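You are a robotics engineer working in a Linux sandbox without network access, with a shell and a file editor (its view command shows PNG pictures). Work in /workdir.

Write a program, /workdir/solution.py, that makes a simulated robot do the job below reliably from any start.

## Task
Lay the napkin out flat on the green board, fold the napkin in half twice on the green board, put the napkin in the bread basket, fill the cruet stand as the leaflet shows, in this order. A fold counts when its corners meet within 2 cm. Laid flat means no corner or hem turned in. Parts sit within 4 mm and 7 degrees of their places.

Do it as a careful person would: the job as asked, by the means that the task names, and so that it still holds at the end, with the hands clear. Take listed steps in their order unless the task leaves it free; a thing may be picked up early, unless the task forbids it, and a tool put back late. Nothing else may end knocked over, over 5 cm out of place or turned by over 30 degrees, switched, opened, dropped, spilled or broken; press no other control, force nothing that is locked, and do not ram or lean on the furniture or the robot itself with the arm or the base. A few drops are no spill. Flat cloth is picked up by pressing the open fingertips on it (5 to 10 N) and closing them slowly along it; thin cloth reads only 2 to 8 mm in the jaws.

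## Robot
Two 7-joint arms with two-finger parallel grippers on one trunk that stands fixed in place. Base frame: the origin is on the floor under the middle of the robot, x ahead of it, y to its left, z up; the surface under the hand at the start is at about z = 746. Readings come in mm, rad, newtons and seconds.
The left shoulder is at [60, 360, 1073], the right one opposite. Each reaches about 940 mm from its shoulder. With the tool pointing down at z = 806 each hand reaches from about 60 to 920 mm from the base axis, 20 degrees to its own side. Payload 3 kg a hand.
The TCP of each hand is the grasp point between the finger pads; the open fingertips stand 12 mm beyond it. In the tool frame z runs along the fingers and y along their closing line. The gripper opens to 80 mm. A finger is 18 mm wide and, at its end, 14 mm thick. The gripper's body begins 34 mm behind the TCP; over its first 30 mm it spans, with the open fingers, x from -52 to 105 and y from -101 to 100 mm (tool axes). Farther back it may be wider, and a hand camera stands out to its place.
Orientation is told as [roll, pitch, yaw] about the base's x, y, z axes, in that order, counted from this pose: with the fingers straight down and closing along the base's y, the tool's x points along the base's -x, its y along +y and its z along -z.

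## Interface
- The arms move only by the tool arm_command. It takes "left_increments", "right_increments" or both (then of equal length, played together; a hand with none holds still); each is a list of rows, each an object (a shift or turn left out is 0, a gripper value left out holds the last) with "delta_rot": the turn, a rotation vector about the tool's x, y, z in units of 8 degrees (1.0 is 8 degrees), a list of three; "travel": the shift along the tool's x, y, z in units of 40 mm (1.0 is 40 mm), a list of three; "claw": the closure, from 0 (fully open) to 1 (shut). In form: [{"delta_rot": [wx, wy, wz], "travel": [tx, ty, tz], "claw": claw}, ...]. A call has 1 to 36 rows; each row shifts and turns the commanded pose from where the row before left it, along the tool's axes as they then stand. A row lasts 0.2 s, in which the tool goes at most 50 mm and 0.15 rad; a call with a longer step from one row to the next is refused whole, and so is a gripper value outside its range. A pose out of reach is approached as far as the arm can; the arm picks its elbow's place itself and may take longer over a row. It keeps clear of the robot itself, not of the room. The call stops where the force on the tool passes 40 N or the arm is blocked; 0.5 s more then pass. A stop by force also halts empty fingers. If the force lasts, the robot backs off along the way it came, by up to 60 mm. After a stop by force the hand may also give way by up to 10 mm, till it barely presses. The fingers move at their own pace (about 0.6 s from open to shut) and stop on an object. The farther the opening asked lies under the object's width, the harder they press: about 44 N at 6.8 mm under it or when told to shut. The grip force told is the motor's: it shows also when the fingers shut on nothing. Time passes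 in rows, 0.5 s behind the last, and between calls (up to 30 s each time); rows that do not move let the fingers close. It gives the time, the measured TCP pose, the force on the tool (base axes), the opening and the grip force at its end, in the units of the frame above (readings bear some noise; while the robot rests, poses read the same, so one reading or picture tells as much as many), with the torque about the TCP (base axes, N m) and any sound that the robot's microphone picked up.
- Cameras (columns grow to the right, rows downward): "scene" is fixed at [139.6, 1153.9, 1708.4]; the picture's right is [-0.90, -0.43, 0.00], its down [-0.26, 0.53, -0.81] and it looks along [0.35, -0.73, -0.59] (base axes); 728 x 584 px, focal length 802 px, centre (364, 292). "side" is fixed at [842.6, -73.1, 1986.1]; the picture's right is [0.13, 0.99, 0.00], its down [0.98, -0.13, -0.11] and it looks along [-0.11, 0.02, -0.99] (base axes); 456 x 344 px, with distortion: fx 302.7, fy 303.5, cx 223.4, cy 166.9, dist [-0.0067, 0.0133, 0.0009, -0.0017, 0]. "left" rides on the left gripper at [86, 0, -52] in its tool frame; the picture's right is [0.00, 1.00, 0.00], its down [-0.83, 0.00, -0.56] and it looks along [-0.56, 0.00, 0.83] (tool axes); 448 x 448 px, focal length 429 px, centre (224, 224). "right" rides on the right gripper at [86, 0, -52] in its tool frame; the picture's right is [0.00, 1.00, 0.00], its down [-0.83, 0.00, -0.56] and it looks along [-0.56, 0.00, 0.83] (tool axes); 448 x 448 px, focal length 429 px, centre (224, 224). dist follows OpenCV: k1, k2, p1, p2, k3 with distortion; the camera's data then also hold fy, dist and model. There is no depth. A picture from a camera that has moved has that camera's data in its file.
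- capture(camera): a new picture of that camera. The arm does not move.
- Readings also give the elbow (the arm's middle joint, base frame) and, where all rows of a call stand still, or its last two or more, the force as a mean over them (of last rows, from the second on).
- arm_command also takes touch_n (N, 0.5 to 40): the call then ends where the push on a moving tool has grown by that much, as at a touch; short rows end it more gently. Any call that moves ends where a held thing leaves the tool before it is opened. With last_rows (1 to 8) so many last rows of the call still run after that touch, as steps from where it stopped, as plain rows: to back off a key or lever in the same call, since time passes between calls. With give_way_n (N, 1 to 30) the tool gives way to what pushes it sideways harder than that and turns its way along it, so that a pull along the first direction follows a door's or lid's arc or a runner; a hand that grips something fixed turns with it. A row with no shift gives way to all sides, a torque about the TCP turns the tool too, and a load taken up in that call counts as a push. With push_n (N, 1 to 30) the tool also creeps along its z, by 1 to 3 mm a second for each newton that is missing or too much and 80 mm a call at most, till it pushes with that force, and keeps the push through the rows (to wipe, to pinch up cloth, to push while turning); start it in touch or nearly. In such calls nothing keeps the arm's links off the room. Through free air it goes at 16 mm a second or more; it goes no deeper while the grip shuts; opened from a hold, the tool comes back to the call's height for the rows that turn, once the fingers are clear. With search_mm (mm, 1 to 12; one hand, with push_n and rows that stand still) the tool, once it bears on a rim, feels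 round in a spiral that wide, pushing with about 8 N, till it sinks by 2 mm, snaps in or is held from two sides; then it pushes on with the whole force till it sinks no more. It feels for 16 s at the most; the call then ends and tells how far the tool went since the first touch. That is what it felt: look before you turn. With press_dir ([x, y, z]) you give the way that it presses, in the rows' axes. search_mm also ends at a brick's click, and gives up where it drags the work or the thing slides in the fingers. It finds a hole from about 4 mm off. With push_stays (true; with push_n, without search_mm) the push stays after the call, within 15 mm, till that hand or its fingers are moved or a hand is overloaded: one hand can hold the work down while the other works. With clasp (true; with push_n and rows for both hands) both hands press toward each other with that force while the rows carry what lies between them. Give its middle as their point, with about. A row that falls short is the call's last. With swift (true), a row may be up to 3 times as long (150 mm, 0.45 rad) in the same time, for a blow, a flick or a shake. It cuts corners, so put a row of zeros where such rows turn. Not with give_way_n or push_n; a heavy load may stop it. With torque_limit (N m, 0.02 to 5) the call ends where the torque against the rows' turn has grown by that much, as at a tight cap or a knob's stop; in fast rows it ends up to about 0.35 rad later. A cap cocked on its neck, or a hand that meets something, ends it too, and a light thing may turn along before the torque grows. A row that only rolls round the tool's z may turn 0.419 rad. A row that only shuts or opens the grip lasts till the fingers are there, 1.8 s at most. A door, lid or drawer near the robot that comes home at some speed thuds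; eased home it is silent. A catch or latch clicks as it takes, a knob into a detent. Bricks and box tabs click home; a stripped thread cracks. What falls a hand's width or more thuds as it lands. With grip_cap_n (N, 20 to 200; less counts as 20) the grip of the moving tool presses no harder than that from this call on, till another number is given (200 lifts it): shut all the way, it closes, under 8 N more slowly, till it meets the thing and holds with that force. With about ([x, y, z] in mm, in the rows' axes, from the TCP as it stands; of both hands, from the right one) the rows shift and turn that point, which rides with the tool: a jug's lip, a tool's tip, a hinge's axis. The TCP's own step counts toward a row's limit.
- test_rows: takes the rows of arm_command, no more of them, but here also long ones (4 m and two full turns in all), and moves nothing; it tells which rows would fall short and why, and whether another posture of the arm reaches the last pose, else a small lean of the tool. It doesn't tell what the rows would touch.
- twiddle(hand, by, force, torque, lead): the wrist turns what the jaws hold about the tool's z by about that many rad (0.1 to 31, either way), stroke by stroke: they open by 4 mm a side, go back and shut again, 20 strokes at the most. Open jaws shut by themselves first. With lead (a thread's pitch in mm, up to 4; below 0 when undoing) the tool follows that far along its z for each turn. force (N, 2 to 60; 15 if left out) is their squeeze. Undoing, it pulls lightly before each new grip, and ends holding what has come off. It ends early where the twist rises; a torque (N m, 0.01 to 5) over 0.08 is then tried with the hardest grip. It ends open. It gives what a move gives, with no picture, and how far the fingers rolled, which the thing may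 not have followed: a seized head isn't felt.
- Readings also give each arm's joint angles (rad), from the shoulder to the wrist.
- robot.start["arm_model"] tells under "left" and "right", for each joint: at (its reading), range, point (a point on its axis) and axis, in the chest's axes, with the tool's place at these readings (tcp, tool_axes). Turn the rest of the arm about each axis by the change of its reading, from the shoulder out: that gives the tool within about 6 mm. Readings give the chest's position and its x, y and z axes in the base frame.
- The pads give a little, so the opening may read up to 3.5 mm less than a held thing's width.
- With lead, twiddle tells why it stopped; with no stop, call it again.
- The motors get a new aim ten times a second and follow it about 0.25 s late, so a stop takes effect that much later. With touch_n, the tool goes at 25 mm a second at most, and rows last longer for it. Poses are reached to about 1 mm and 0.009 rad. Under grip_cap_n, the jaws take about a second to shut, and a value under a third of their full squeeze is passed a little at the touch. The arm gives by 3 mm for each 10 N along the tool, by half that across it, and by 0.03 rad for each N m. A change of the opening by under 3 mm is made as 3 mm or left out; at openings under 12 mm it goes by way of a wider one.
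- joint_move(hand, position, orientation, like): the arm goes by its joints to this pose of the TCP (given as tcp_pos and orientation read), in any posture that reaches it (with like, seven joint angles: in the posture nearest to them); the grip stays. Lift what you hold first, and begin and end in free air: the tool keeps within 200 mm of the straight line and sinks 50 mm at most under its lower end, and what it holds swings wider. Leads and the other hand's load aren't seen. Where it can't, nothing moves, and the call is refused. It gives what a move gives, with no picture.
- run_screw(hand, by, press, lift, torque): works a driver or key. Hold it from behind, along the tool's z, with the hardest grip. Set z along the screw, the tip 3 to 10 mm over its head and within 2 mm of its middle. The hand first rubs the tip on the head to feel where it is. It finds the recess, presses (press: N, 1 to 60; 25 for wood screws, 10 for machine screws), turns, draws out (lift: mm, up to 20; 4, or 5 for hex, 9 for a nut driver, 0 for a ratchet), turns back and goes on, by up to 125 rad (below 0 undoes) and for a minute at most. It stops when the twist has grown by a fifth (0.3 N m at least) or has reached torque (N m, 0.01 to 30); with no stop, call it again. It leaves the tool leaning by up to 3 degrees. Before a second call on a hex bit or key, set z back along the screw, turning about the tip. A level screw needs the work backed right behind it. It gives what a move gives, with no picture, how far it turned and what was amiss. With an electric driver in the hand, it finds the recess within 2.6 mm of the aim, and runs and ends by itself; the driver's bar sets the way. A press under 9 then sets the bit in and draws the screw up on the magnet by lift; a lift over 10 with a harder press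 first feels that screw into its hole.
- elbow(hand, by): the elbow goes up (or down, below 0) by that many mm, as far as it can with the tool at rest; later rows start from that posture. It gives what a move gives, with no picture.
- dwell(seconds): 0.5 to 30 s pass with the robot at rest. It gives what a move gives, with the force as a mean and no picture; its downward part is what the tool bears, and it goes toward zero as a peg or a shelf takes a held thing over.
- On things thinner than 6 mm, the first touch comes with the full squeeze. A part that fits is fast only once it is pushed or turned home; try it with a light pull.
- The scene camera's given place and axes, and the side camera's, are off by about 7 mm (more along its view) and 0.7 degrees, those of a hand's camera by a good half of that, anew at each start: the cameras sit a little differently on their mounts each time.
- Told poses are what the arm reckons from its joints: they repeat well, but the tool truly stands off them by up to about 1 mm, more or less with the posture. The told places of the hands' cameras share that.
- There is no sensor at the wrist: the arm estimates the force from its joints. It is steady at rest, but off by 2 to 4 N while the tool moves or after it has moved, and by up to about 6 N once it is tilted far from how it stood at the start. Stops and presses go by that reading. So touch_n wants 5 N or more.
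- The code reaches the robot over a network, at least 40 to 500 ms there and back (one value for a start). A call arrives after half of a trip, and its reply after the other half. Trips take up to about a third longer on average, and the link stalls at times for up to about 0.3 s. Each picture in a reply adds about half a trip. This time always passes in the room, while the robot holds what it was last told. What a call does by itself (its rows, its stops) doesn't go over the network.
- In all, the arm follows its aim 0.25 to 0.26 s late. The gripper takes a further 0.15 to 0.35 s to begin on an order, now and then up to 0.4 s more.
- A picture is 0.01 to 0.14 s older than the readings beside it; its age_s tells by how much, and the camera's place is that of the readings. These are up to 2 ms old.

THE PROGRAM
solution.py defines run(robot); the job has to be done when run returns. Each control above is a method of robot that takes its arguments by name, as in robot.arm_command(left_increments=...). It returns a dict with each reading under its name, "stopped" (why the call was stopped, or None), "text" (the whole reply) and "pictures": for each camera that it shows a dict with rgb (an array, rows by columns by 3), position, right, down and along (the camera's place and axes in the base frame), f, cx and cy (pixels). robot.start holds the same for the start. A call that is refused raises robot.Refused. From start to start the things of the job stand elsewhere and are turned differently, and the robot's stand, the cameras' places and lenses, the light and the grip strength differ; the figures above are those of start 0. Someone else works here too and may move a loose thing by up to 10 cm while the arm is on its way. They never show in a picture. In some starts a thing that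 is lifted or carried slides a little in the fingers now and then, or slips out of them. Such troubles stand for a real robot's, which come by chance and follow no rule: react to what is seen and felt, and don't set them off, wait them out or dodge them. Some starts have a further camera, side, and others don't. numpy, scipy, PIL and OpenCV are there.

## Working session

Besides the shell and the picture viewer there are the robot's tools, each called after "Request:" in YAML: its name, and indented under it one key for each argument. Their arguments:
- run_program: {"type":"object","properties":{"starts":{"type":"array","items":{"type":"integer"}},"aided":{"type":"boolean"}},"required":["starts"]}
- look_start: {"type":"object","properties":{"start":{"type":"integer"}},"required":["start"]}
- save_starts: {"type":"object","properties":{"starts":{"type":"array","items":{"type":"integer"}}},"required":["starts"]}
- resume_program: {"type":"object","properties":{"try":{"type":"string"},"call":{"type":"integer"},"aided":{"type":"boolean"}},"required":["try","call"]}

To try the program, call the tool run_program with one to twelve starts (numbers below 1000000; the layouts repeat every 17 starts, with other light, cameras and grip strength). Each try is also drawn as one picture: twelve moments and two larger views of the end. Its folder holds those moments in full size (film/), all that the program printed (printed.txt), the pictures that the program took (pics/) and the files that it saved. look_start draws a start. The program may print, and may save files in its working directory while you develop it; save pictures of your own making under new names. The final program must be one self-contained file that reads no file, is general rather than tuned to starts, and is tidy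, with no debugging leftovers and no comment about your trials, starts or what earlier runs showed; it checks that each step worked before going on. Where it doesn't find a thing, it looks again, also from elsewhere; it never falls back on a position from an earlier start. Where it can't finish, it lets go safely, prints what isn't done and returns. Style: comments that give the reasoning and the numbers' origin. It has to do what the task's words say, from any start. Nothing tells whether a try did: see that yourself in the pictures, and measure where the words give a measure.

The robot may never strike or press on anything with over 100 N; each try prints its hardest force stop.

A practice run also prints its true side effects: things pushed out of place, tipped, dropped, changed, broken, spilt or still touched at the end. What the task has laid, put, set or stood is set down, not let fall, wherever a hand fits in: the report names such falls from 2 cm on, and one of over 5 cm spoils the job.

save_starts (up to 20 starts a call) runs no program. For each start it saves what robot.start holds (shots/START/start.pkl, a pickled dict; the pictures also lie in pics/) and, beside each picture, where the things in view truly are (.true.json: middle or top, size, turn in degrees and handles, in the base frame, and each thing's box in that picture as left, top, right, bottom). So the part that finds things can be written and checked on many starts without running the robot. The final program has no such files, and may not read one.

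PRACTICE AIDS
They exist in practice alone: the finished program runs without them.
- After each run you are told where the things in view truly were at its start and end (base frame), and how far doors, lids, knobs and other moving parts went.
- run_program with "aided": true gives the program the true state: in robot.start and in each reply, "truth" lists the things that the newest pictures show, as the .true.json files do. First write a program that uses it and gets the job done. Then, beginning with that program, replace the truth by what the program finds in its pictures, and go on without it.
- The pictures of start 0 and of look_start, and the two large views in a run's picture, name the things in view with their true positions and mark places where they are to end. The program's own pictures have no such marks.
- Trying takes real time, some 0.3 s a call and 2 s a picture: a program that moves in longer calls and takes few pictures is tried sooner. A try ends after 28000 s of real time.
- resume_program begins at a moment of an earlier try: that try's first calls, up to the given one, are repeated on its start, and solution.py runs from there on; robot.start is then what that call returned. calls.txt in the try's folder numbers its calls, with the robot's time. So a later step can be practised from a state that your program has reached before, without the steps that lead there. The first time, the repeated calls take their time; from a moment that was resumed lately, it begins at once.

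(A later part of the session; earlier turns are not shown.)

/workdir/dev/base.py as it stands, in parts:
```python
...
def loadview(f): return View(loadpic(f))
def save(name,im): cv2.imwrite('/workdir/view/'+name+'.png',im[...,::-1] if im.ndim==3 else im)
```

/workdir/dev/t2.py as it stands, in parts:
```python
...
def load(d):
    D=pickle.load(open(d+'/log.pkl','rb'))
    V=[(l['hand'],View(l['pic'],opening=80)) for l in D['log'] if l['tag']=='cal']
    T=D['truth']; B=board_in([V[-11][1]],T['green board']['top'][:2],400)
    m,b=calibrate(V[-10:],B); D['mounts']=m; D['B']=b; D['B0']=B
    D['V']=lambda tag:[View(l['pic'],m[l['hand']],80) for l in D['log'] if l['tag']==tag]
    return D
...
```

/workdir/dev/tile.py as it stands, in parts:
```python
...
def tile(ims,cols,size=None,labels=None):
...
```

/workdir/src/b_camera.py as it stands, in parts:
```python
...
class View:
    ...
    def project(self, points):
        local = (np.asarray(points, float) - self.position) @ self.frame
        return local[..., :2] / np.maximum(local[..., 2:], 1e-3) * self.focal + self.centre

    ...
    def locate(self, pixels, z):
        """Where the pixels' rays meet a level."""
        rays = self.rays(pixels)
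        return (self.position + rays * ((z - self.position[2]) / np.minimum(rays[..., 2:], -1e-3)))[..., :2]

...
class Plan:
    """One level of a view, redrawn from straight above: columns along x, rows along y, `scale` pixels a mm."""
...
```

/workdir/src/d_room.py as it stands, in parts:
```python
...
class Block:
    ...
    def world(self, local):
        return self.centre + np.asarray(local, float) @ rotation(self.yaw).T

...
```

```bash
cd /workdir && cat dev/y_common.py dev/y_pair.py dev/y_e.py
```

```text
def setup(robot):
    A=Planner(robot)
    r=robot.capture(camera='scene')
    t=truth(r,'green board') or truth(robot.start,'green board')
    B=Block((t.get('top') or t['centre'])[:2],0,(205,210),746)
    k=truth(r,'bread basket')
    A.obstacles=[Block(B.world((0,612)),0,(600,400),885),Leaflet(B)]
    if k: A.obstacles.append(Block((k.get('top') or k['centre'])[:2],k['yaw'],(123,123),782))
    return A,B
def pinch_options(A,hand,xy,closing,op,spread=(0,10,-10,20,-20,30,-30,45,-45),z0=746):
    ps=[];cost=[]
    for d in spread:
        for k in (-360,-180,0,180):
            yaw=wrap(closing+d-90)+k
            for lean in (0,8,-8,16,-16,24,-24,32,-32):
                ps.append(pose(xy,z0+13,yaw,heading(yaw)*lean)); cost.append(abs(d)+1.5*abs(lean))
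    ps=np.array(ps);cost=np.array(cost)
    ok=reach_left(hand,ps)>8
    ps,cost=ps[ok],cost[ok]
    ok=A.clearance(ps,op)>6
    ps,cost=ps[ok],cost[ok]
    return ps[np.argsort(cost)]
def back(p,d): 
    q=p.copy(); q[:3]-=axes(p)[:,2]*d; return q
def pinch(A,ps,op,push=7,n=8):
    s=A.go({h:back(p,45) for h,p in ps.items()},opening=op)
    if s: print('go',s); raise SystemExit
    A.move({h:back(p,3) for h,p in ps.items()},step=20)
    A.grip(list(ps),[op]*2+list(np.linspace(op,0,n+1))[1:]+[0,0],push_n=push,grip_cap_n=20)
    print('pinch',[(h,p.round().tolist(),A.width(h),A.at(h)[2].round(1)) for h,p in ps.items()])
def overview(A,robot,B,tag='',d=500):
    s=A.go({'left':REST['left'],'right':camera_pose([B.centre[0]-15,B.centre[1],746],d,180)},opening=80)
    if s: print('overview',s)
    r=robot.capture(camera='right'); print('t=%.0f'%A.now['time'],end='')
    return nap(r,tag)
def sideview(A,robot,xy,yaw,tag='',d=330,slant=50,hand='right'):
    s=A.go({hand:camera_pose([xy[0],xy[1],750],d,yaw,slant)},opening=80)
    if s: print('side',s)
    return robot.capture(camera=hand)
def close_rows(A,h,w,op,n,share):
    """share: how much of op/2 the tool travels along w while closing"""
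    t=axes(A.aim[h]).T@np.r_[w,0]*(share*op/2/n/40)
    rows=[{'claw':1-op/80}]*2+[{'claw':1-x/80,'travel':t.tolist()} for x in np.linspace(op,0,n+1)[1:]]+[{'claw':1}]*2
    return rows
def corner_spots(tip,e1,e2,prefer):
    """closing from along e1 (prefer=-45) to along e2 (+45)"""
    diag=unit(e1+e2); s=np.sign(e1[0]*e2[1]-e1[1]*e2[0]); out=[]
    for phi in (-45,-30,-15,0,15,30,45):
        d=heading(bearing(diag)+s*phi); n=heading(bearing(d)-90*s*np.sign(phi))
        out.append((tip+n*20*abs(phi)/45,d,abs(phi-prefer)*.5))
    return out
def pair_plan(C,spots,ends,z,lean=(0,0),keep=False):
    """spots: hand->spots; ends: hand->xy"""
    mid={h:spots[h][len(spots[h])//2][0] for h in HANDS}; best={}
    for h,o in (HANDS,HANDS[::-1]):
        s=bearing(mid[o]-mid[h]); rho=wrap(bearing(ends[o]-ends[h])-s); L=[]
        for p in C.pinches(h,spots[h])[:8]:
            delta=rho+wrap(s-p.pose[3],180)
            L+=[(p.cost+c,p,q) for c,q in C.holds(h,ends[h],z,p.pose[3]+delta,lean)[:4]]
        best[h]=sorted(L,key=lambda x:x[0])[:14]
    for a,b in sorted(itertools.product(best['left'],best['right']),key=lambda ab:ab[0][0]+ab[1][0]):
        if gap_between_arms(a[1].pose,b[1].pose)>10 and gap_between_arms(a[2],b[2])>10:
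            print('plan',a[0],a[1].pose.round(),a[2].round(),b[0],b[1].pose.round(),b[2].round())
            return {'left':a[1],'right':b[1]},{'left':a[2],'right':b[2]}
    print('no plan',len(best['left']),len(best['right'])); raise SystemExit
def iron(A,C,h,tip,out,z=746,gap=2,force=10,yaws=None):
    best=None
    for yaw in yaws or [wrap(bearing(out),180)+k for k in (-180,0,180)]:
        L=C.holds(h,tip-out*22,z+13.5+gap,yaw,opening=0)
        if L and (best is None or L[0][0]<best[0]): best=L[0]
    q=best[1]; s=q.copy(); s[:2]=tip-out*75
    print('iron',q.round(),A.go({h:raised(s,40)},opening=0))
    A.move({h:[s,q]},step=12); A.grip([h],[0]*4,push_n=force); A.move({h:raised(A.aim[h],50)},step=25)
def fold(A,C,robot,K,moves,prefer,height=85,endlean=25,z=766):
    """moves: hand->(corner, partner along moving hem, target corner, target's partner)"""
    P={};Q={}
    for h,(i,j,k,l) in moves.items():
        e1,e2=unit(K[j]-K[i]),unit(K[k]-K[i]); f1,f2=unit(K[l]-K[k]),-e2
        best=None
        for p in C.pinches(h,corner_spots(K[i],e1,e2,prefer[h]))[:8]:
            closed=p.pose[:2]+p.inward*22; ab=np.linalg.solve(np.column_stack([e1,e2]),closed-K[i])
            L=C.holds(h,K[k]+ab[0]*f1+ab[1]*f2,z,p.pose[3],-e2*endlean)
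            if L and (best is None or L[0][0]+p.cost<best[0]): best=(L[0][0]+p.cost,p,L[0][1])
        P[h],Q[h]=best[1:]; print(h,best[0],P[h].pose.round(),Q[h].round())
    ok=C.take(P); print(ok,[A.width(h) for h in HANDS])
    if not ok: raise SystemExit
    W={}
    for h in P:
        s=A.aim[h]; W[h]=[]
        for t,up in ((.03,.3),(.15,.65),(.35,.95),(.55,1),(.8,.75),(.95,.35),(1,0)):
            W[h].append(raised(s+(Q[h]-s)*t,up*height))
    print(A.passable(W,0),A.move(W,step=20))
    return P,Q
def carry(A,goal,rise):
    """swing the pair to goal poses keeping their distance"""
    s=dict(A.aim); W={h:[] for h in HANDS}; half=norm(s['left'][:2]-s['right'][:2])/2
    b0=bearing(s['left']-s['right']); b1=bearing(goal['left']-goal['right'])
    for t in np.linspace(0,1,7)[1:]:
        m={h:s[h]+(goal[h]-s[h])*t for h in HANDS}; mid=(m['left'][:2]+m['right'][:2])/2
        for h,k in zip(HANDS,(1,-1)):
            m[h][:2]=mid+k*half*heading(b0+wrap(b1-b0)*t); W[h].append(m[h])
    print('carry',A.passable(W,0),A.move(W,step=30))
def midfold(A,C,robot,a,b,end_mid,end_line,travel,drop,op=44,lean=0):
    """a: left hand's point, b: right hand's; end_line: bearing right->left at the end; travel: unit"""
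    n=heading(bearing(a-b)+90); half=norm(a-b)/2; cand={}
    for h,xy,k in (('left',a,1),('right',b,-1)):
        e=end_mid+k*half*heading(end_line); cand[h]=[]
        for p in C.pinches(h,[(xy-n*(7+op/2),n,0)],op)[:18]:
            rho=wrap(end_line-bearing(a-b))
            cand[h]+=[(c+p.cost,p,q) for c,q in C.holds(h,e,766,p.pose[3]+rho,rotation(rho)@p.pose[4:]*.5,opening=24)[:4]]
    for l,r in sorted(itertools.product(cand['left'],cand['right']),key=lambda x:x[0][0]+x[1][0]):
        if gap_between_arms(l[1].pose,r[1].pose)>5 and gap_between_arms(l[2],r[2])>5: break
    else: print('none'); raise SystemExit
    P={'left':l[1],'right':r[1]}; Q={'left':l[2],'right':r[2]}
    print([(P[h].pose.round().tolist(),Q[h].round().tolist()) for h in HANDS])
    ok=C.take(P,op,0.01); print(ok,[A.width(h) for h in HANDS])
    if not ok: raise SystemExit
    A.move({h:raised(A.aim[h],drop+20) for h in HANDS},step=20)
    nap(robot.capture(camera='scene'),'hang')
    at=lambda d,z:{h:Q[h]+np.r_[-travel*d,z,0,0,0] for h in HANDS}
    carry(A,at(drop+50,drop+15),0)
    W=[at(drop+20,drop-10),at(70,45),at(30,12),at(0,0)]
    print(A.move({h:[w[h] for w in W] for h in HANDS},step=20))
    nap(robot.capture(camera='scene'),'laid')
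    A.grip(HANDS,[20,20])
    A.move({h:A.aim[h]+np.r_[travel*25,45,0,0,0] for h in HANDS},step=15)
def reachable(h,p):
    p=p.copy(); d=unit(p[:2]-SHOULDER[h][:2])
    for _ in range(14):
        if not -99<reach_left(h,p)<15: break
        p[4:]+=4*d
    return p
def rows_to(A,h,goal):
    a=A.aim[h]; R=axes(a)
    return [{'travel':(R.T@(goal[:3]-a[:3])/40).tolist(),'delta_rot':(Rotation.from_matrix(R.T@axes(goal)).as_rotvec(degrees=True)/8).tolist()}]
def release(A,inward,op=44,push=4):
    rows={}
    for h,w in inward.items():
        t=(axes(A.aim[h]).T@np.r_[-w,0]*op/2/8/40).tolist()
        rows[h]=[{'claw':1.}]*3+[{'claw':1-x/80,'travel':t} for x in np.linspace(0,op,9)[1:]]+[{}]*2
    A.send(rows,push_n=push)
    for h in rows: A.resync(h)
    A.move({h:backed(A.aim[h],45) for h in rows},step=25)
def zfold(A,C,robot,P,travel,hem,L,inset,ident,back=(0,0)):
    """P pinches held; final travel direction (bearing); hem = wanted middle of the lower hem; L = hanging length"""
    s=dict(A.aim); half=norm(s['left'][:2]-s['right'][:2])/2; b0=bearing(s['left']-s['right']); b1=travel-90; rho=wrap(b1-b0); t=heading(travel)
    Q={h:C.holds(h,hem-t*inset+k*half*heading(b1),764,s[h][3]+rho,rotation(rho)@s[h][4:])[0][1] for h,k in zip(HANDS,(1,-1))}
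    print('Q',[Q[h].round().tolist() for h in HANDS],'gap',gap_between_arms(Q['left'],Q['right']))
    def at(d,z,k=0):
        out={}
        for h in HANDS:
            q=Q[h]+np.r_[-t*(d-inset),z,0,0,0]; q[4:]*=max(k,half<80); out[h]=reachable(h,q)
        return out
    def play(W,step=25):
        W={h:[w[h] for w in W] for h in HANDS}; print('play',A.passable(W,0),A.move(W,step=step))
    A.move({h:raised(A.aim[h],25) for h in HANDS},step=15)
    mid=(s['left'][:2]+s['right'][:2])/2; body=heading(b0-90)
    play([{h:s[h]+np.r_[body*L*.35,L*.75,0,0,0] for h in HANDS},{h:s[h]+np.r_[body*L*.35,L+15,0,0,0] for h in HANDS}],35)
    carry(A,at(-50,L+10),0)
    nap(robot.capture(camera='scene'),'hang')
    play([at(-25,L-25),at(70,L-85),at(185,L-175),at(185,L-185),at(130,100,.5),at(80,70,1)])
    K=nap(robot.capture(camera='scene'),'half')[:,:2]; robot.capture(camera='left'); robot.capture(camera='right')
    shift=(K[ident[0]]+K[ident[1]])/2-hem+np.array(back); print('shift',shift)
    for h in HANDS: Q[h][:2]+=shift
    play([at(inset+12,25,1),at(inset,6,1),at(inset,0,1)],15)
    nap(robot.capture(camera='scene'),'down')
    release(A,{h:rotation(A.aim[h][3]-P[h].pose[3])@P[h].inward for h in HANDS})
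def by_tip(xy,z,yaw,n,tilt,op,side=0):
    p=pose((0,0),0,yaw,n*tilt+heading(yaw)*side); R=axes(p); y=R[:,1]*np.sign(R[:2,1]@n)
    p[:3]=np.r_[xy,z]+y*op/2-R[:,2]*12
    return p
def slide(A,P,c0,c1,turn,op=0):
    """P: hand->pose pressing; rigid move of centre c0 to c1 with a turn"""
    print(A.go({h:raised(p,40) for h,p in P.items()},op) or '',end=''); A.move({h:raised(p,4) for h,p in P.items()},step=20); A.grip(list(P),[op]*7,push_n=8,give_way_n=1,grip_cap_n=20)
    W={h:[pose(c0+(c1-c0)*k+rotation(turn*k)@(A.aim[h][:2]-c0),A.aim[h][2],A.aim[h][3]+turn*k,A.aim[h][4:]) for k in np.linspace(0,1,7)[1:]] for h in P}
    s=A.move(W,step=12,push_n=8); print('slide',s or '',[A.at(h).round().tolist() for h in P]); A.move({h:raised(A.aim[h],40) for h in P},step=20)
def edge_grasp(A,look,Y,yaws,edge,tilt=40,op=70,deep=30,gap=3,b=0):
    H=list(Y); n=heading(b)
    f=lambda h,dx,z,op=op,t=tilt:by_tip((edge-gap+dx,Y[h]),740+z,yaws[h]+b,n,t,op)
    print(A.go({h:f(h,-45,30) for h in H},op) or '',end=''); print(A.move({h:[f(h,-40,-deep),f(h,0,-deep)] for h in H},step=12) or '',end=''); look('under')
    A.move({h:f(h,0,6) for h in H},step=6); look('lift')
    A.move({h:f(h,0,6,0) for h in H},step=4,opening=[op,0]); A.grip(H,[0]*4); print('w',[A.width(h) for h in H]); look('closed')
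def fold_over(A,look,E,T,yaws,tail,end_tilt=-10,hz=14):
    H=list(E); n={h:unit(T[h]-E[h]) for h in H}; far={h:norm(T[h]-E[h]) for h in H}
    f=lambda h,d,z,op,tilt:by_tip(E[h]+n[h]*d,746+z,yaws[h]+bearing(n[h]),n[h],tilt,op)
    def g(h,a,r,t=0):
        R=far[h]/2-tail[h]-6
        return f(h,far[h]/2+6-math.cos(math.radians(a))*R*r,10+math.sin(math.radians(a))*R*r,0,t)
    print(A.move({h:[g(h,15,1,35),g(h,35,.97,30),g(h,60,.95,20),g(h,85,.93,10),g(h,110,.88,0),g(h,135,.86,end_tilt/2),g(h,155,.9,end_tilt)] for h in H},step=18) or '',end=''); look('near')
    A.move({h:[f(h,far[h]-tail[h]-1,hz,0,end_tilt)] for h in H},step=8); look('down')
    A.move({h:f(h,far[h]-tail[h]-1,hz,50,end_tilt*.5) for h in H},step=5,opening=[0,50]); A.grip(H,[50]*2); look('open')
    A.move({h:raised(A.aim[h],50) for h in H},step=20); look('free')
```

```bash
cd /workdir && cat dev/y22.py dev/y23.py dev/y24.py dev/dbg.py dev/exp.sh dev/base.py dev/t2.py dev/z3.py
```

```text
def edge_grasp(A,look,Y,yaws,edge):
    H=list(Y); n=heading(0)
    f=lambda h,dx,z,t,op=79:by_tip((edge+dx,Y[h]),740+z,yaws[h],n,t,op)
    print(A.go({h:f(h,-28,30,21) for h in H},79) or '',end=''); print(A.move({h:[f(h,-28,-19,21),f(h,-7,-19,21)] for h in H},step=10) or '',end=''); look('under')
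    A.move({h:[f(h,-3,-9,29),f(h,-3,-2,34),f(h,-3,6,35)] for h in H},step=5); look('lift')
    A.move({h:f(h,-3,6,35,0) for h in H},step=4,opening=[79,0]); A.grip(H,[0]*4); print('w',[A.width(h) for h in H]); look('closed')
def run(robot):
    robot=Logged(robot,0); A,B=setup(robot); C=Cloth(A,B)
    S=lambda tag:nap(robot.capture(camera='scene'),tag)
    def look(tag): S(tag); [robot.capture(camera=h) for h in HANDS if tag in ('under','lift','closed')]
    A.obstacles=A.obstacles[1:]+[Block(B.world((0,628)),0,(600,400),885)]
    K=S('start')[:,:2]; yaws={'left':-90,'right':90}; edge=400.; over=17
    c=(K[0]+K[1])/2; b=bearing(K[0]-K[1])-90
    slide(A,{h:pose(c+rotation(b)@(90,k*115),760,yaws[h]+b) for h,k in zip(HANDS,(1,-1))},c,np.array([edge-over,B.centre[1]]),-b,op=0)
    K=S('dragged')[:,:2]
    K[:2,0]=edge-over
    E={h:K[0]+(K[1]-K[0])*k for h,k in (('left',.1),('right',.9))}; T={h:K[3]+(K[2]-K[3])*k for h,k in (('left',.1),('right',.9))}
    edge_grasp(A,look,{h:E[h][1] for h in E},yaws,edge); fold_over(A,look,E,T,yaws,{h:over-4 for h in E})
    overview(A,robot,B)
def run(robot):
    robot=Logged(robot,0); A,B=setup(robot); C=Cloth(A,B)
    S=lambda tag:nap(robot.capture(camera='scene'),tag)
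    def look(tag): S(tag); [robot.capture(camera='right') for _ in (0,) if tag in ('under','lift','closed','down')]
    A.obstacles=A.obstacles[1:]+[Block(B.world((0,628)),0,(600,400),885)]
    K=S('start')[:,:2]; edge=400.; over=20; h='right'
    b=bearing(K[2]-K[3]); side=heading(b-90)*42
    t=K[2]+side; e=K[3]+side-heading(b)*1
    edge_grasp(A,look,{h:e[1]},{h:90},edge,b=b); fold_over(A,look,{h:e},{h:t},{h:90},{h:edge-4-e[0]})
    overview(A,robot,B); sideview(A,robot,t+(-30,50),0+20,d=240,slant=55)
def run(robot):
    robot=Logged(robot,0); A,B=setup(robot); C=Cloth(A,B)
    def S(tag): return nap(robot.capture(camera='scene'),tag)
    def look(tag): S(tag); [robot.capture(camera='right') for _ in (0,) if tag in ('lift','closed','down')]
    basket=A.obstacles[2]; A.obstacles=A.obstacles[1:]+[Block(B.world((0,628)),0,(600,400),885)]
    r=robot.capture(camera='scene'); K=nap(r)[:,:2]; c=np.array([631.,-3.]); edge=400.; over=30; h='right'
    tip=K.mean(0); D=norm(tip-c); turn=180-bearing(tip-c); y=B.centre[1]-60
    slide(A,{h:pose(c,760,180-turn)},c,np.array([edge-over+D,y]),turn,op=80)
    K=S('dragged')[:,:2]; overview(A,robot,B)
    edge_grasp(A,look,{h:K[:,1].mean()},{h:90},edge)
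    L=2*D-over+4; f=lambda x,z,t:by_tip((x,y),z,90,heading(0),t,0)
    print(A.move({h:[f(edge+5,790,35),f(edge+50,880,25),f(edge+110,746+L+55,15)]},step=20)); S('hang')
    b=min((basket.yaw+45+90*k for k in range(4)),key=lambda a:abs(wrap(a-bearing(basket.centre-SHOULDER[h][:2])))); b=wrap(b); n=heading(b); print(b)
    g=lambda s,z,t,op=0:by_tip(basket.centre+n*s,745+z,90+b,n,t,op)
    print(A.move({h:g(D-35,L+55,35)},step=25)); S('over'); robot.capture(camera=h)
    print(A.move({h:[g(D-35,L-5,35),g(D-60,L-30,35)]},step=15)); S('touch'); robot.capture(camera=h)
    print(A.move({h:[g(D-L*.55,L*.62,30),g(D-L*.85,L*.27,18)]},step=15)); S('half'); robot.capture(camera=h)
    print(A.move({h:[g(D-L+3,16,10)]},step=10)); look('down')
    A.move({h:g(D-L-10,16,8,34)},step=4,opening=[0,34]); A.grip([h],[34]*3); S('open')
    A.move({h:raised(A.aim[h],70)},step=15); S('free')
    A.go({h:camera_pose([*basket.centre,745],380,0,15)},80); robot.capture(camera=h)

import pickle, time, os
def nap(r,tag=''):
    for t in r.get('truth',[]):
        if t['name']=='napkin':
            print('   NAP',tag,np.array(t['own_corners']).astype(int).tolist(),t['lies_open'],t['top_z']); return np.array(t['own_corners'])
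def truth(r,name):
    return next((t for t in r.get('truth',[]) if t['name']==name),None)
class Logged:
    def __init__(s,robot,verbose=True):
        s.r=robot; s.start=robot.start; s.Refused=robot.Refused; s.v=verbose; s.n=0
    def __getattr__(s,name):
        f=getattr(s.r,name)
        def call(**k):
            r=f(**k); s.n+=1; s.last=r
            if name=='arm_command' and s.v:
                hs=[h for h in HANDS if h+'_increments' in k]
                print('  #%d t=%.0f'%(s.n,r['time']),*['%s %s F%s w%.1f'%(h[0],r[h+'_tcp_pos'],r[h+'_ft_force'],r[h+'_grip_width']) for h in hs],{a:b for a,b in k.items() if 'incr' not in a} or '',(r['stopped'] or '')[:110])
            return r
        return call

def _fmt(x):
    if isinstance(x,dict): return '{'+' '.join('%s:%s'%(k,_fmt(v)) for k,v in x.items())+'}'
    if isinstance(x,(np.ndarray,list,tuple)): return '['+' '.join(_fmt(v) for v in x)+']'
    if isinstance(x,(float,np.floating)): return ('%.2f'%x if abs(x)<3 else '%.1f'%x if abs(x)<30 else '%.0f'%x)
    return str(x)
LOG=[]
def debug(*a):
    line=' '.join(_fmt(x) for x in a); LOG.append(line)
    with open('debug.txt','a') as f: f.write(line+'\n')
OFFSET=np.zeros(2)
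#!/bin/bash
# usage: dev/exp.sh file.py  -> solution.py = sources + debug helpers + experiment
cd /workdir; cat src/[a-y]_*.py dev/dbg.py "$@" > solution.py; python3 -m py_compile solution.py
import glob,json,os,sys,pickle
import numpy as np,cv2
sys.path.insert(0,'/workdir/dev')
from tile import tile
exec(''.join(open(f).read() for f in sorted(glob.glob('/workdir/src/[a-y]_*.py'))))
def loadpic(f):
    d=json.load(open(f[:-4]+'.json')); d['rgb']=cv2.imread(f)[...,::-1].copy(); return d
def loadview(f): return View(loadpic(f))
def save(name,im): cv2.imwrite('/workdir/view/'+name+'.png',im[...,::-1] if im.ndim==3 else im)
from base import *
np.set_printoptions(precision=2,suppress=True)
def load(d):
    D=pickle.load(open(d+'/log.pkl','rb'))
    V=[(l['hand'],View(l['pic'],opening=80)) for l in D['log'] if l['tag']=='cal']
    T=D['truth']; B=board_in([V[-11][1]],T['green board']['top'][:2],400)
    m,b=calibrate(V[-10:],B); D['mounts']=m; D['B']=b; D['B0']=B
    D['V']=lambda tag:[View(l['pic'],m[l['hand']],80) for l in D['log'] if l['tag']==tag]
    return D
if __name__=='__main__':
  for d in sys.argv[1:]:
    D=load(d); print(d,D['B0'].half,D['mounts'],D['B'].centre-D['truth']['green board']['top'][:2],D['B'].half)
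def run(robot):
    robot=Logged(robot,0); A=Worker(robot)
    A.survey(); debug('t',A.now['time'],A.board.centre)
    C=Cruets(A); C.fill(); debug('t',A.now['time'])
    A.go({'left':REST['left']})
```

```bash
cd /workdir && cat dev/z1.py; python3 - <<'E'
import json
L=json.load(open('dev/over.json')); print(len(L)); print(L[:3])
E
ls runs | tail -30; cat dev/tile.py; cat dev/t5.py
```

```text
def run(robot):
    robot=Logged(robot,0); A=Worker(robot); log=[]
    orig=A.picture
    def picture(h):
        v=orig(h); log.append(dict(tag=tag,hand=h,pic=robot.last['pictures'][h],truth=robot.last['truth'],width=A.width(h))); return v
    A.picture=picture; tag='cal'
    A.survey(); B=A.board; np.set_printoptions(precision=2,suppress=True); print(A.mounts,B.centre,B.yaw,B.half,A.now['time'])
    tag='basket'; A.look('right',on_level(B.world((230,-360)),760),480,170,0); A.look('right',on_level(B.world((230,-360)),760),480,110,15)
    tag='heap'; A.look('right',on_level(B.world((-80,-350)),760),420,170,0); A.go({'right':REST['right']})
    tag='parts'
    for uv in ((-70,300),(130,300),(130,480),(-70,480)): A.look('left',on_level(B.world(uv),740),480,-175,0)
    T={t['name']:t for l in log for t in l['truth']}
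    for name,top in (('oil cruet',140),('salt shaker',66),('chilli oil bottle',98),('pepper shaker',66),('toothpick holder',62)):
        tag='hover '+name; c=T[name]['centre'][:2]
        s=A.go({'left':pose(c,740+175,-60,unit(c-SHOULDER['left'][:2])*(20 if c[0]>780 else 0))},80); A.picture('left')
    tag='stand'; c=T['cruet stand']['centre'][:2]; A.look('left',on_level(c,767),270,-175,0); A.look('left',on_level(c,767),270,-60,20)
    pickle.dump(dict(log=log,mounts=A.mounts,board=(B.centre,B.yaw,B.half),truth=T),open('log.pkl','wb'))
76
['/workdir/runs/002_start0/pics/007_right.png', '/workdir/runs/004_start0/pics/035_right.png', '/workdir/runs/005_start0/pics/037_right.png']
055_start10
056_start0
057_start18
057_start21
057_start25
057_start27
057_start30
057_start33
058_start25
059_start19
059_start21
059_start27
059_start30
059_start33
060_start27
061_start20
061_start31
061_start42
061_start47
062_start35
062_start36
062_start38
062_start39
062_start40
062_start44
063_start20
063_start40
063_start42
063_start47
064_start47
import sys,cv2,numpy as np
def tile(ims,cols,size=None,labels=None):
    out=[]
    for i,im in enumerate(ims):
        if size: 
            k=size/max(im.shape[:2]); im=cv2.resize(im,None,fx=k,fy=k,interpolation=cv2.INTER_CUBIC if k>1 else cv2.INTER_AREA)
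        if im.ndim==2: im=cv2.cvtColor(im,cv2.COLOR_GRAY2BGR)
        im=im.copy()
        if labels: cv2.putText(im,str(labels[i]),(4,16),0,.5,(0,255,255),1,cv2.LINE_AA)
        out.append(im)
    H=max(i.shape[0] for i in out); W=max(i.shape[1] for i in out)
    cols=min(cols,len(out)); rows=-(-len(out)//cols)
    M=np.zeros((rows*H,cols*W,3),np.uint8)
    for i,im in enumerate(out): M[i//cols*H:i//cols*H+im.shape[0],i%cols*W:i%cols*W+im.shape[1]]=im
    return M
if __name__=='__main__':
    out,cols,size,*fs=sys.argv[1:]
    cv2.imwrite(out,tile([cv2.imread(f) for f in fs],int(cols),int(size),['/'.join(f.split('/')[-3:]).replace('pics/','').replace('runs/','') for f in fs]))
from base import *
TT=[]
for s in range(17):
    T={}
    for f in glob.glob(f'/workdir/shots/{s}/pics/*.true.json'):
        for t in json.load(open(f))['things']: T.setdefault(t['name'],t) if 'top' not in t else T.__setitem__(t['name'],t)
    TT.append(T)
if __name__=='__main__':
  for s,T in enumerate(TT):
    b=np.array(T['green board']['top'][:2]); L=T.get('cruet stand leaflet'); S=T['cruet stand']; st=Block(S['centre'][:2],S['yaw'],(88,60),767)
    P=np.array([t['centre'][:2] for n,t in T.items() if any(k in n for k in ('shaker','holder','bottle',' cruet'))])-b
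    hs=st.world([p.hole for p in PARTS])-b
    print(s,len(P),'parts u',P[:,0].min(),P[:,0].max(),'v',P[:,1].max(),'stand umax %.0f hole %.0f'%((st.corners()-b)[:,0].max(),hs[:,0].max()),'v %.0f'%(st.centre-b)[1],L and ((L['centre'][:2]-b).tolist(),L['yaw'],L['size'],L['tilt']))
```

```bash
cd /workdir && cat src/j_cruet.py
```

```text
# ----------------------------------------------------------------------------- filling the cruet stand

HOVER_Z = TABLE_Z + 180     # open fingertips clear the bottles' spouts by over 20 mm
JAW_ROOM = 9.0              # on each side of a part, coming down; half of it going up from the stand
# A hole leaves under 1 mm of play and the aim is good to 1.5 mm or so: places to try, nearest first.
HOLE_SEARCH = [np.zeros(2)] + [heading(a) * r for r, n in ((1.7, 60), (3.3, 30)) for a in range(0, 360, n)]


def best_grip(planner, poses, opening, obstacles):
    """Of some poses for the left hand, the cost and the one with most room that can also go straight up."""
    spare = np.minimum(reach_left("left", poses), reach_left("left", raised(poses, 60)))
    poses, spare = poses[spare > 8], spare[spare > 8]
    if len(poses):
        near = [o for o in obstacles if o.distance(poses[0, :3]) < 330]
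        gap = np.min([planner.clearance(raised(poses, dz), opening, near) for dz in (0, 14, 32)], 0)
        cost = 160 / np.maximum(gap, 0.1) + 300 / spare + np.linalg.norm(poses[:, 4:], axis=1) / 4 + np.abs(poses[:, 3] + 45) / 60
        if gap[np.argmin(cost)] > 2.5:
            return cost.min(), poses[np.argmin(cost)]
    return math.inf, None


def round_about(xy, z, lean):
    """The poses at a point that lean only about the closing line, so that the pads stay upright."""
    return np.array([pose(xy, z, yaw, heading(yaw) * lean) for yaw in range(-200, 130, 6)])


class Cruets:
    """Fills the stand with the left hand, bottles first, as the leaflet's steps go."""

    def __init__(self, worker):
        self.worker = worker
        self.stand = self.leaflet = None
        self.standing = {}      # the places of the parts that stand on the table
        self.lying = {}         # the blocks of those that have fallen over
        self.seated = []

    def solids(self, without=None):
        upright = [(part, xy, self.worker.surface(xy)) for part, xy in self.standing.items() if part is not without]
        upright += [(part, self.stand.world(part.hole), FLOOR_Z) for part in self.seated]
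        handle = Post(self.stand.world((0, 4)), 7, TABLE_Z + 114)
        return ([self.stand, handle, self.leaflet] + [post for part, *place in upright for post in part.posts(*place)] +
                [block for part, block in self.lying.items() if part is not without])

    def above_all(self):
        """The empty hand travels higher than any part, since parts may have been moved."""
        worker, board = self.worker, self.worker.board
        worker.obstacles = [Block(board.centre, board.yaw, (600, 900), TABLE_Z + 150), self.leaflet or Leaflet(board)]

    def room_at(self, points):
        """How far points are from where no loose part can be: the stand, the leaflet, before the table."""
        before = self.worker.board.local(points)[..., 0] + self.worker.board.half[0] + 45
        return np.min([self.stand.distance(points), self.leaflet.distance(points) + 10, before], 0)

    def survey(self):
        """Find stand, leaflet and parts from above; look from more places while something is missing."""
        worker, board = self.worker, self.worker.board
        self.above_all()
        wanted = [part for part in PARTS if part not in self.seated]
        centre, views, known = board.world((0, 310)), [], self.standing
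        for places in ([(-90, 290, -175, 0), (130, 300, -175, 0), (130, 490, -175, 0), (-90, 490, -175, 0)],
                       [(-120, 90, -175, 0), (90, 70, -175, 0), (40, 200, -60, 20), (60, 560, -110, 15), (0, 400, 0, 25)]):
            for *local, yaw, slant in places:
                with contextlib.suppress(GiveUp):
                    views.append(worker.look("left", on_level(board.world(local), TABLE_Z), 480, yaw, slant))
            self.leaflet, score = find_leaflet(views, board), 0
            if self.seated:
                _, score = find_stand([self.stand_view(copy.copy(v)) for v in views], self.stand.centre, 95, [self.stand.yaw], 1, 1.5)
            if score < 0.7:
                self.stand, score = find_stand(views, centre, 440, range(0, 360, 3))
            self.lying = {part: block for part in wanted if (block := self.search_lying(part, views, centre, 1))}
            self.standing = find_parts([part for part in wanted if part not in self.lying], views, centre, 400,
                                       lambda p: np.min([self.room_at(p)] + [b.distance(p) for b in self.lying.values()], 0))
            debug("survey", score, self.stand.centre, self.stand.yaw, {p.name[:4]: s for p, s in self.standing.items()},
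                  {p.name[:4]: (s.centre, s.yaw) for p, s in self.lying.items()})
            if score > 0.7 and len(self.standing) + len(self.lying) == len(wanted):
                break
        if score < 0.55:
            raise GiveUp("the cruet stand is not to be seen")
        shakers = [self.standing.pop(part) for part in (SALT, PEPPER) if part in self.standing]
        for xy in shakers:
            self.standing.setdefault(self.which_shaker(xy, known), xy)
        for part in set(wanted) - set(self.standing) - set(self.lying):
            if block := self.search_lying(part, views, centre, 4):
                self.lying[part] = block

    def search_lying(self, part, views, centre, tries):
        """Go over the likeliest places where the part may lie on its side, and make sure from close above."""
        empty = []
        for _ in range(tries):
            guess, score = find_lying(part, views, centre, 460, 3,
                                      room_at=lambda p: np.min([self.room_at(p)] + [e.distance(p) for e in empty], 0))
            if score < 0.2:
                break
            with contextlib.suppress(GiveUp):
                view = self.worker.look("left", on_level(guess.centre, TABLE_Z + 20), 320, -170)
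                block, score = find_lying(part, [view], guess.centre, 100, 1, self.worker.surface(guess.centre))
                debug("lying?", part.name, score)
                if score > 0.65:
                    return block
            empty.append(Post(guess.centre, 30, TABLE_Z + 100))
        return None

    def which_shaker(self, xy, known):
        """In its own shadow salt looks nearly as dark as pepper, so a shaker is seen from two sides."""
        for part in (SALT, PEPPER):
            if part in known and norm(known[part] - xy) < 10:
                return part
        light = max(side_brightness(SALT, xy, self.worker.look("left", on_level(xy, TABLE_Z + 30), 330, yaw, 25)) for yaw in (-70, 10))
        debug("shaker", light)
        return SALT if light > 0.75 else PEPPER

    def stand_view(self, view):
        """The view without what the seated parts, the stand's handle and a held part cover."""
        for part in self.seated:
            view.hide(part.hull(self.stand.world(part.hole), FLOOR_Z))
        view.hide([np.r_[self.stand.world((0, 4)) + heading(a) * radius, z] for a in range(0, 360, 45)
                   for z, radius in ((PLATE_Z, 3), (TABLE_Z + 113, 7))])
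        if len(self.worker.load):
            view.hide(hand_points(self.worker.at("left"), self.worker.load))
        return view

    def stands_in_hole(self, part):
        """Seen aslant, a cap lies well beside its ring in the picture, so an empty hole is not taken for it."""
        self.above_all()
        hole = self.stand.world(part.hole)
        for yaw in (self.worker.aim["left"][3], -120, 0):
            view = self.worker.look("left", on_level(hole, FLOOR_Z + part.height), 260, yaw, 24)
            xy, edges, _, _ = part_evidence(part, [view], hole, 30, 2, FLOOR_Z, sunk=True)
            spot, score = peak(xy, edges * (np.linalg.norm(xy - hole, axis=-1) < 5))
            debug("  in", part.name, score, spot - hole)
            if score > 0.42:
                return True
        return False

    def plan(self, part):
        """The poses that take the part and that seat it: the same lean for both keeps it upright."""
        solids, xy, (height, radius) = self.solids(part), self.standing[part], part.grip
        options = [(best_grip(self.worker, round_about(xy, self.worker.surface(xy) + height, lean), 2 * (radius + JAW_ROOM), solids),
                    best_grip(self.worker, round_about(self.stand.world(part.hole), FLOOR_Z + height, lean), 2 * radius + JAW_ROOM, solids))
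                   for lean in range(-48, 49, 6)]
        (_, take), (_, seat) = min(options, key=lambda pair: pair[0][0] + pair[1][0])
        if take is None or seat is None:
            raise GiveUp(f"the hand has no room round the {part.name}")
        return take, seat

    def close_on(self, p, radius, fast_to):
        """Come down from the hover with open jaws, feeling for the last stretch, and grip."""
        worker, opening = self.worker, 2 * (radius + JAW_ROOM)
        stopped = (worker.move({"left": [raised(p, HOVER_Z - p[2]), raised(p, fast_to)]}, 20, opening) or
                   worker.move({"left": p}, 4, touch_n=12))
        if not stopped:
            worker.grip(["left"], np.r_[np.linspace(opening, 2 * radius, 4), 0, 0], grip_cap_n=200)
        debug("grip", stopped, worker.width("left"), worker.at("left") - p)
        return not stopped and self.holds(radius)

    def holds(self, radius):
        return -6 < self.worker.width("left") - 2 * radius < 3

    def take(self, part, p):
        """Look once more from just above, then grip the part. False if it is no longer there."""
        worker = self.worker
        self.above_all()
        if worker.go({"left": raised(p, HOVER_Z - p[2])}, 2 * (part.grip[1] + JAW_ROOM)):
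            return False
        xy, edges, colour, _ = part_evidence(part, [worker.picture("left")], p[:2], 30, 2, p[2] - part.grip[0])
        spot, score = peak(xy, edges * (colour > 0.2))
        debug("hover", part.name, score, spot - p[:2])
        if score < 0.42 or norm(spot - p[:2]) > 10:
            return False
        p[:2] = spot
        return self.close_on(p, part.grip[1], part.height - part.grip[0] + 16)

    def carry(self, goal, radius, rise):
        """Lift what is held and bring it to a pose; False if it is lost on the way."""
        worker = self.worker
        stopped = worker.move({"left": raised(worker.aim["left"], rise)}, 15)
        stopped = stopped or not self.holds(radius) or worker.go({"left": goal}, step=30)
        debug("carry", stopped, worker.width("left"), worker.at("left"))
        return not stopped and self.holds(radius)

    def lower(self, p, start):
        """Down until the held part touches; slowly, since a stop comes 0.25 s late. Returns the height left."""
        worker = self.worker
        over = np.r_[p[:2], worker.aim["left"][2], p[3:]]
        if not worker.move({"left": [over, raised(p, start)]}, 15):
            worker.move({"left": raised(p, -8)}, 2, touch_n=6)
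        return worker.at("left")[2] - p[2]

    def seat(self, part, p):
        """Carry the held part over its hole and let it down. False if it was lost or did not go in."""
        worker = self.worker
        # From 125 mm up the camera sees the hole beyond the part's foot.
        if not self.carry(raised(p, 125), part.grip[1], 45):
            return False
        stand, score = find_stand([self.stand_view(worker.picture("left"))], self.stand.centre, 100, [self.stand.yaw], 2, 1.5)
        debug("stand", score, stand.centre - self.stand.centre)
        if score < 0.5 or norm(stand.centre - self.stand.centre) > 6:
            return False
        start = 42
        for offset in HOLE_SEARCH:
            p[:2] = stand.world(part.hole) + offset
            # The upper plate is 19 mm over the floor. A foot that rubs in the hole goes on if the hand yields.
            first = self.lower(p, start)
            if first > 3:
                worker.grip(["left"], [0] * 10, push_n=8, give_way_n=2, press_dir=(-axes(p)[2]).tolist())
            height = worker.at("left")[2] - p[2]
            debug("down", first, worker.at("left") - p, worker.force("left"))
            if height < 10 or not self.holds(part.grip[1]):
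                return self.holds(part.grip[1])
            start = height + 7
            worker.move({"left": raised(worker.aim["left"], start + p[2] - worker.aim["left"][2])}, 10)
        return False

    def let_go(self, radius):
        worker = self.worker
        worker.grip(["left"], [2 * radius + JAW_ROOM] * 4)
        worker.load = np.zeros((0, 3))
        worker.move({"left": raised(worker.aim["left"], max(HOVER_Z - worker.aim["left"][2], 0))}, 20)

    def move_in(self, part):
        """One try with a standing part. If it does not go in, it is set down again where it stood."""
        worker, radius = self.worker, part.grip[1]
        take, seat = self.plan(part)
        done = False
        if self.take(part, take):
            worker.obstacles = self.solids(part)
            worker.load = (part.hull(take[:2], take[2] - part.grip[0]) - take[:3]) @ axes(take)
            done = self.seat(part, seat)
            if not done and self.holds(radius) and self.carry(raised(take, 50), radius, 30):
                self.lower(take, 25)
        self.let_go(radius)
        return done

    def stand_up(self, part):
        """Set a fallen part on its foot on the free board; if the hand has no room for that, first lay it there.

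        Held by the cap with the tool leaning 52 degrees toward the cap's end, a quarter turn stands it up."""
        worker, block, solids = self.worker, self.lying[part], self.solids(part)
        places = [worker.board.world((u, v)) for u in (-60, 40, -140) for v in (40, -60, 110)]
        xy = max(places, key=lambda place: min(min(o.distance(on_level(place, BOARD_Z + 10)) for o in solids), 130))
        z, (height, radius) = max(block.top - part.radius, block.top - 2 * part.radius + 16.5), part.grip
        yaws = wrap(block.yaw) + np.array([-360, 0])
        poses = np.array([pose(block.world((height - 4 - part.height / 2, 0)), z, yaw, heading(yaw) * -52) for yaw in yaws])
        _, take = best_grip(worker, poses, 2 * (radius + JAW_ROOM), solids)
        _, put = best_grip(worker, round_about(xy, BOARD_Z + height - 4, 38), 2 * radius + JAW_ROOM, solids)
        upright = take is not None and put is not None
        if not upright:
            radius, middle = part.radius, block.world((-0.12 * part.height, 0))
            poses = np.array([pose(middle, z, yaw, heading(yaw) * lean) for yaw in np.r_[yaws, yaws + 180] for lean in range(-30, 31, 10)])
            _, take = best_grip(worker, poses, 2 * (radius + JAW_ROOM), solids)
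            if take is None:
                raise GiveUp(f"the hand has no room round the fallen {part.name}")
            turn = wrap(take[3] - 100 - block.yaw + 45) - 45 - take[3]
            put = pose(xy, z + BOARD_Z - worker.surface(middle), take[3] + turn, rotation(turn) @ take[4:])
        debug("stand up", part.name, upright, take, put)
        self.above_all()
        if not worker.go({"left": raised(take, HOVER_Z - take[2])}, 2 * (radius + JAW_ROOM)) and self.close_on(take, radius, 45):
            worker.obstacles = solids
            worker.load = (on_level(np.vstack([block.corners(), block.centre]), block.top - 2 * part.radius) - take[:3]) @ axes(take)
            if self.carry(raised(put, 30), radius, 40):
                debug("put", self.lower(put, 18))
                if upright:
                    del self.lying[part]
                    self.standing[part] = xy
            elif self.holds(radius) and self.carry(raised(take, 40), radius, 5):
                self.lower(take, 20)
        self.let_go(radius)

    def fill(self):
        self.survey()
        for part in PARTS:
            for _ in range(14):
                if part in self.lying:
                    self.stand_up(part)
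                if part not in self.lying and (part not in self.standing or self.move_in(part)) and self.stands_in_hole(part):
                    self.standing.pop(part, None)
                    self.seated.append(part)
                    break
                self.survey()
            else:
                raise GiveUp(f"the {part.name} is not in the cruet stand")
```

```bash
cd /workdir && cat > dev/n0.py <<'E'
from t2 import *
ims=[]
for d in ['058_start25','059_start19','059_start21','059_start30','059_start33']:
    D=load('/workdir/runs/'+d); v=D['V']('heap')[0]; B=D['B']
    P=Plan(v,B.world((-80,-350)),230,750,1.3)
    im=np.clip(P.rgb,0,255).astype(np.uint8).copy()
    K=np.array([l for l in D['log'] if l['tag']=='heap'][0]['truth'][[t['name'] for t in [l for l in D['log'] if l['tag']=='heap'][0]['truth']].index('napkin')]['own_corners'])
    for i,k in enumerate(K):
        p=((v.locate(v.project(k),750)-P.origin)*1.3).astype(int); cv2.circle(im,tuple(p),5,(0,0,255),1); cv2.putText(im,'%d z%d'%(i,k[2]),tuple(p+6),0,.45,(0,0,255),1)
    ims.append(np.rot90(im[::-1],1)[::-1,::-1].copy() if 0 else im)
save('a',tile(ims,3,600))
E
python3 dev/n0.py
```

```text
(no output)
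```

View /workdir/view/a.png

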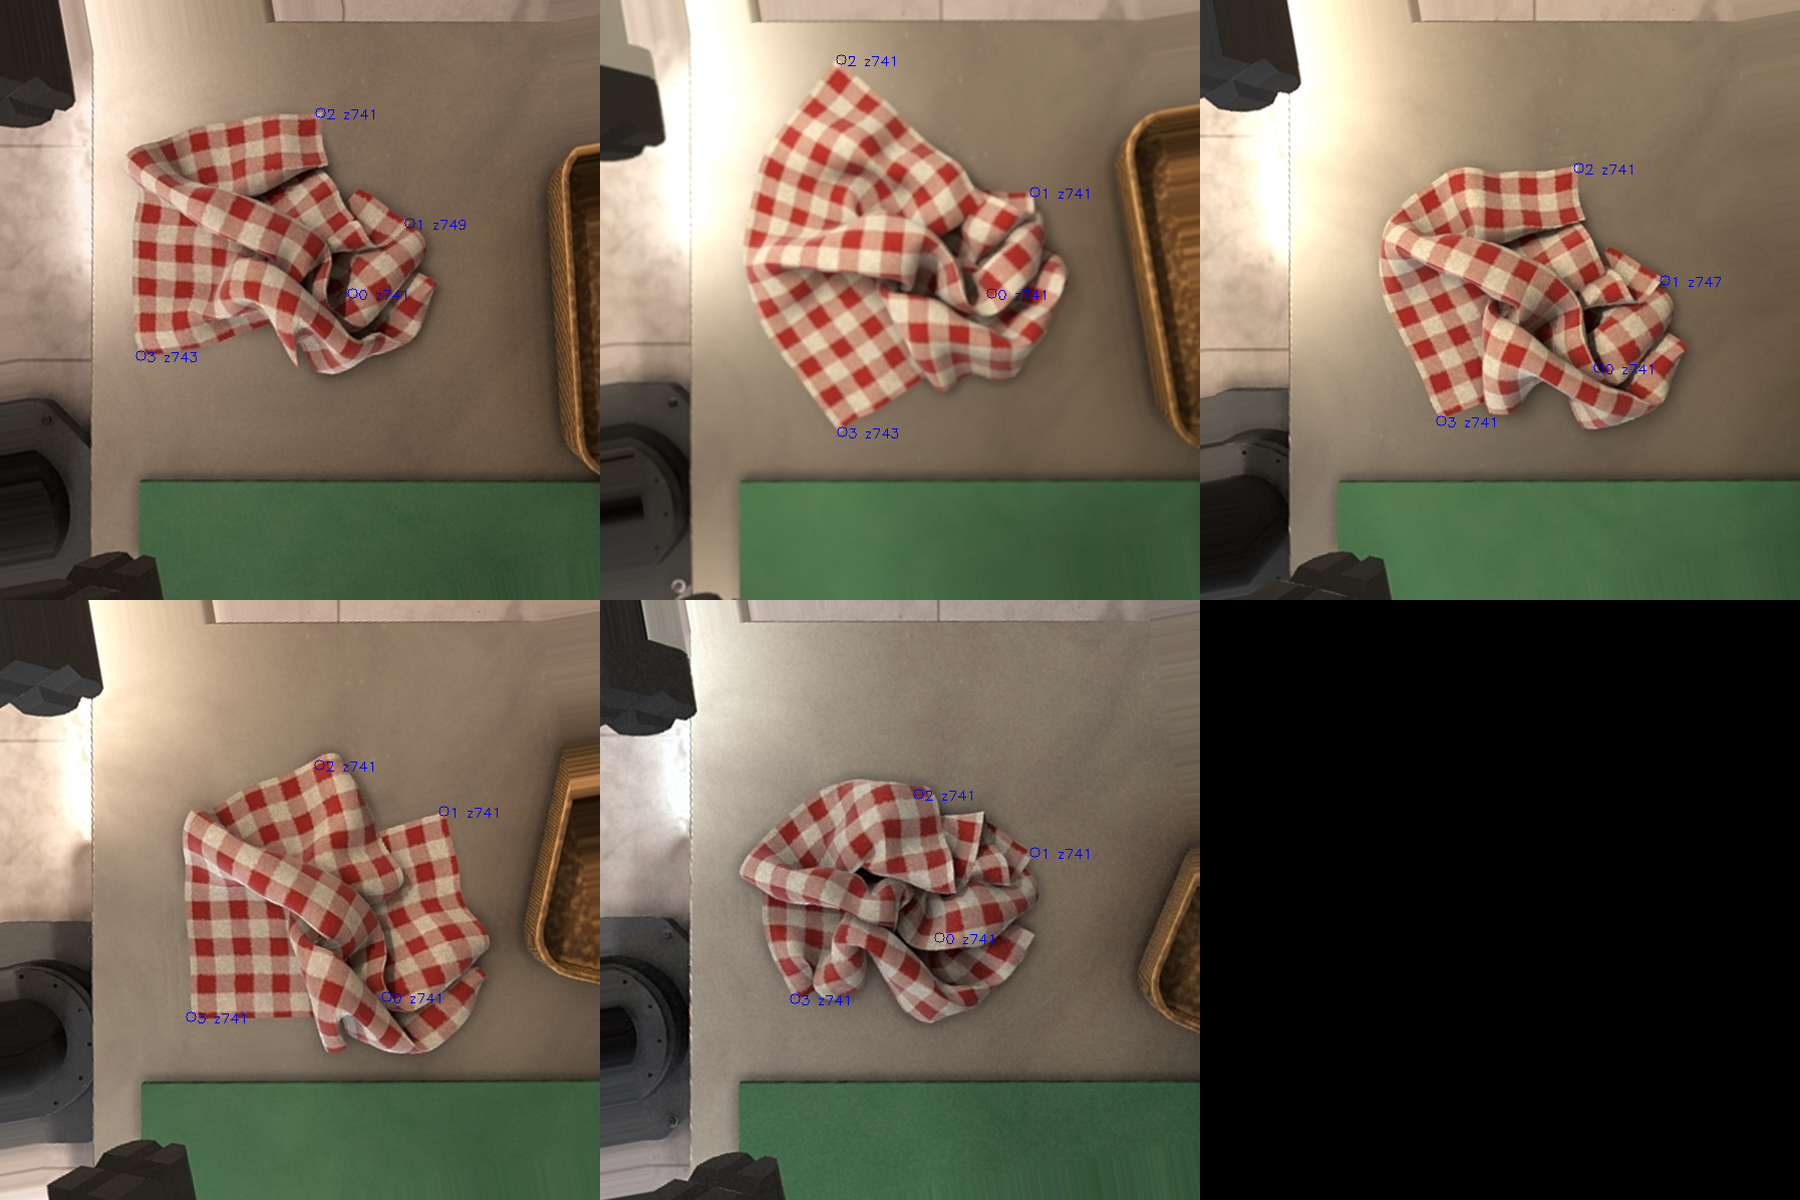

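```bash
cd /workdir && cat > dev/n0.py <<'E'
from base import *
L=json.load(open('/workdir/dev/over.json'))
ims=[];lab=[]
for i,f in enumerate(L):
    v=loadview(f); c=v.locate(v.centre,746)
    P=Plan(v,c,270,746,0.4); ims.append(np.clip(P.rgb,0,255).astype(np.uint8)); lab.append(i)
save('a',tile(ims,10,None,lab))
E
python3 dev/n0.py
```

```text
(no output)
```

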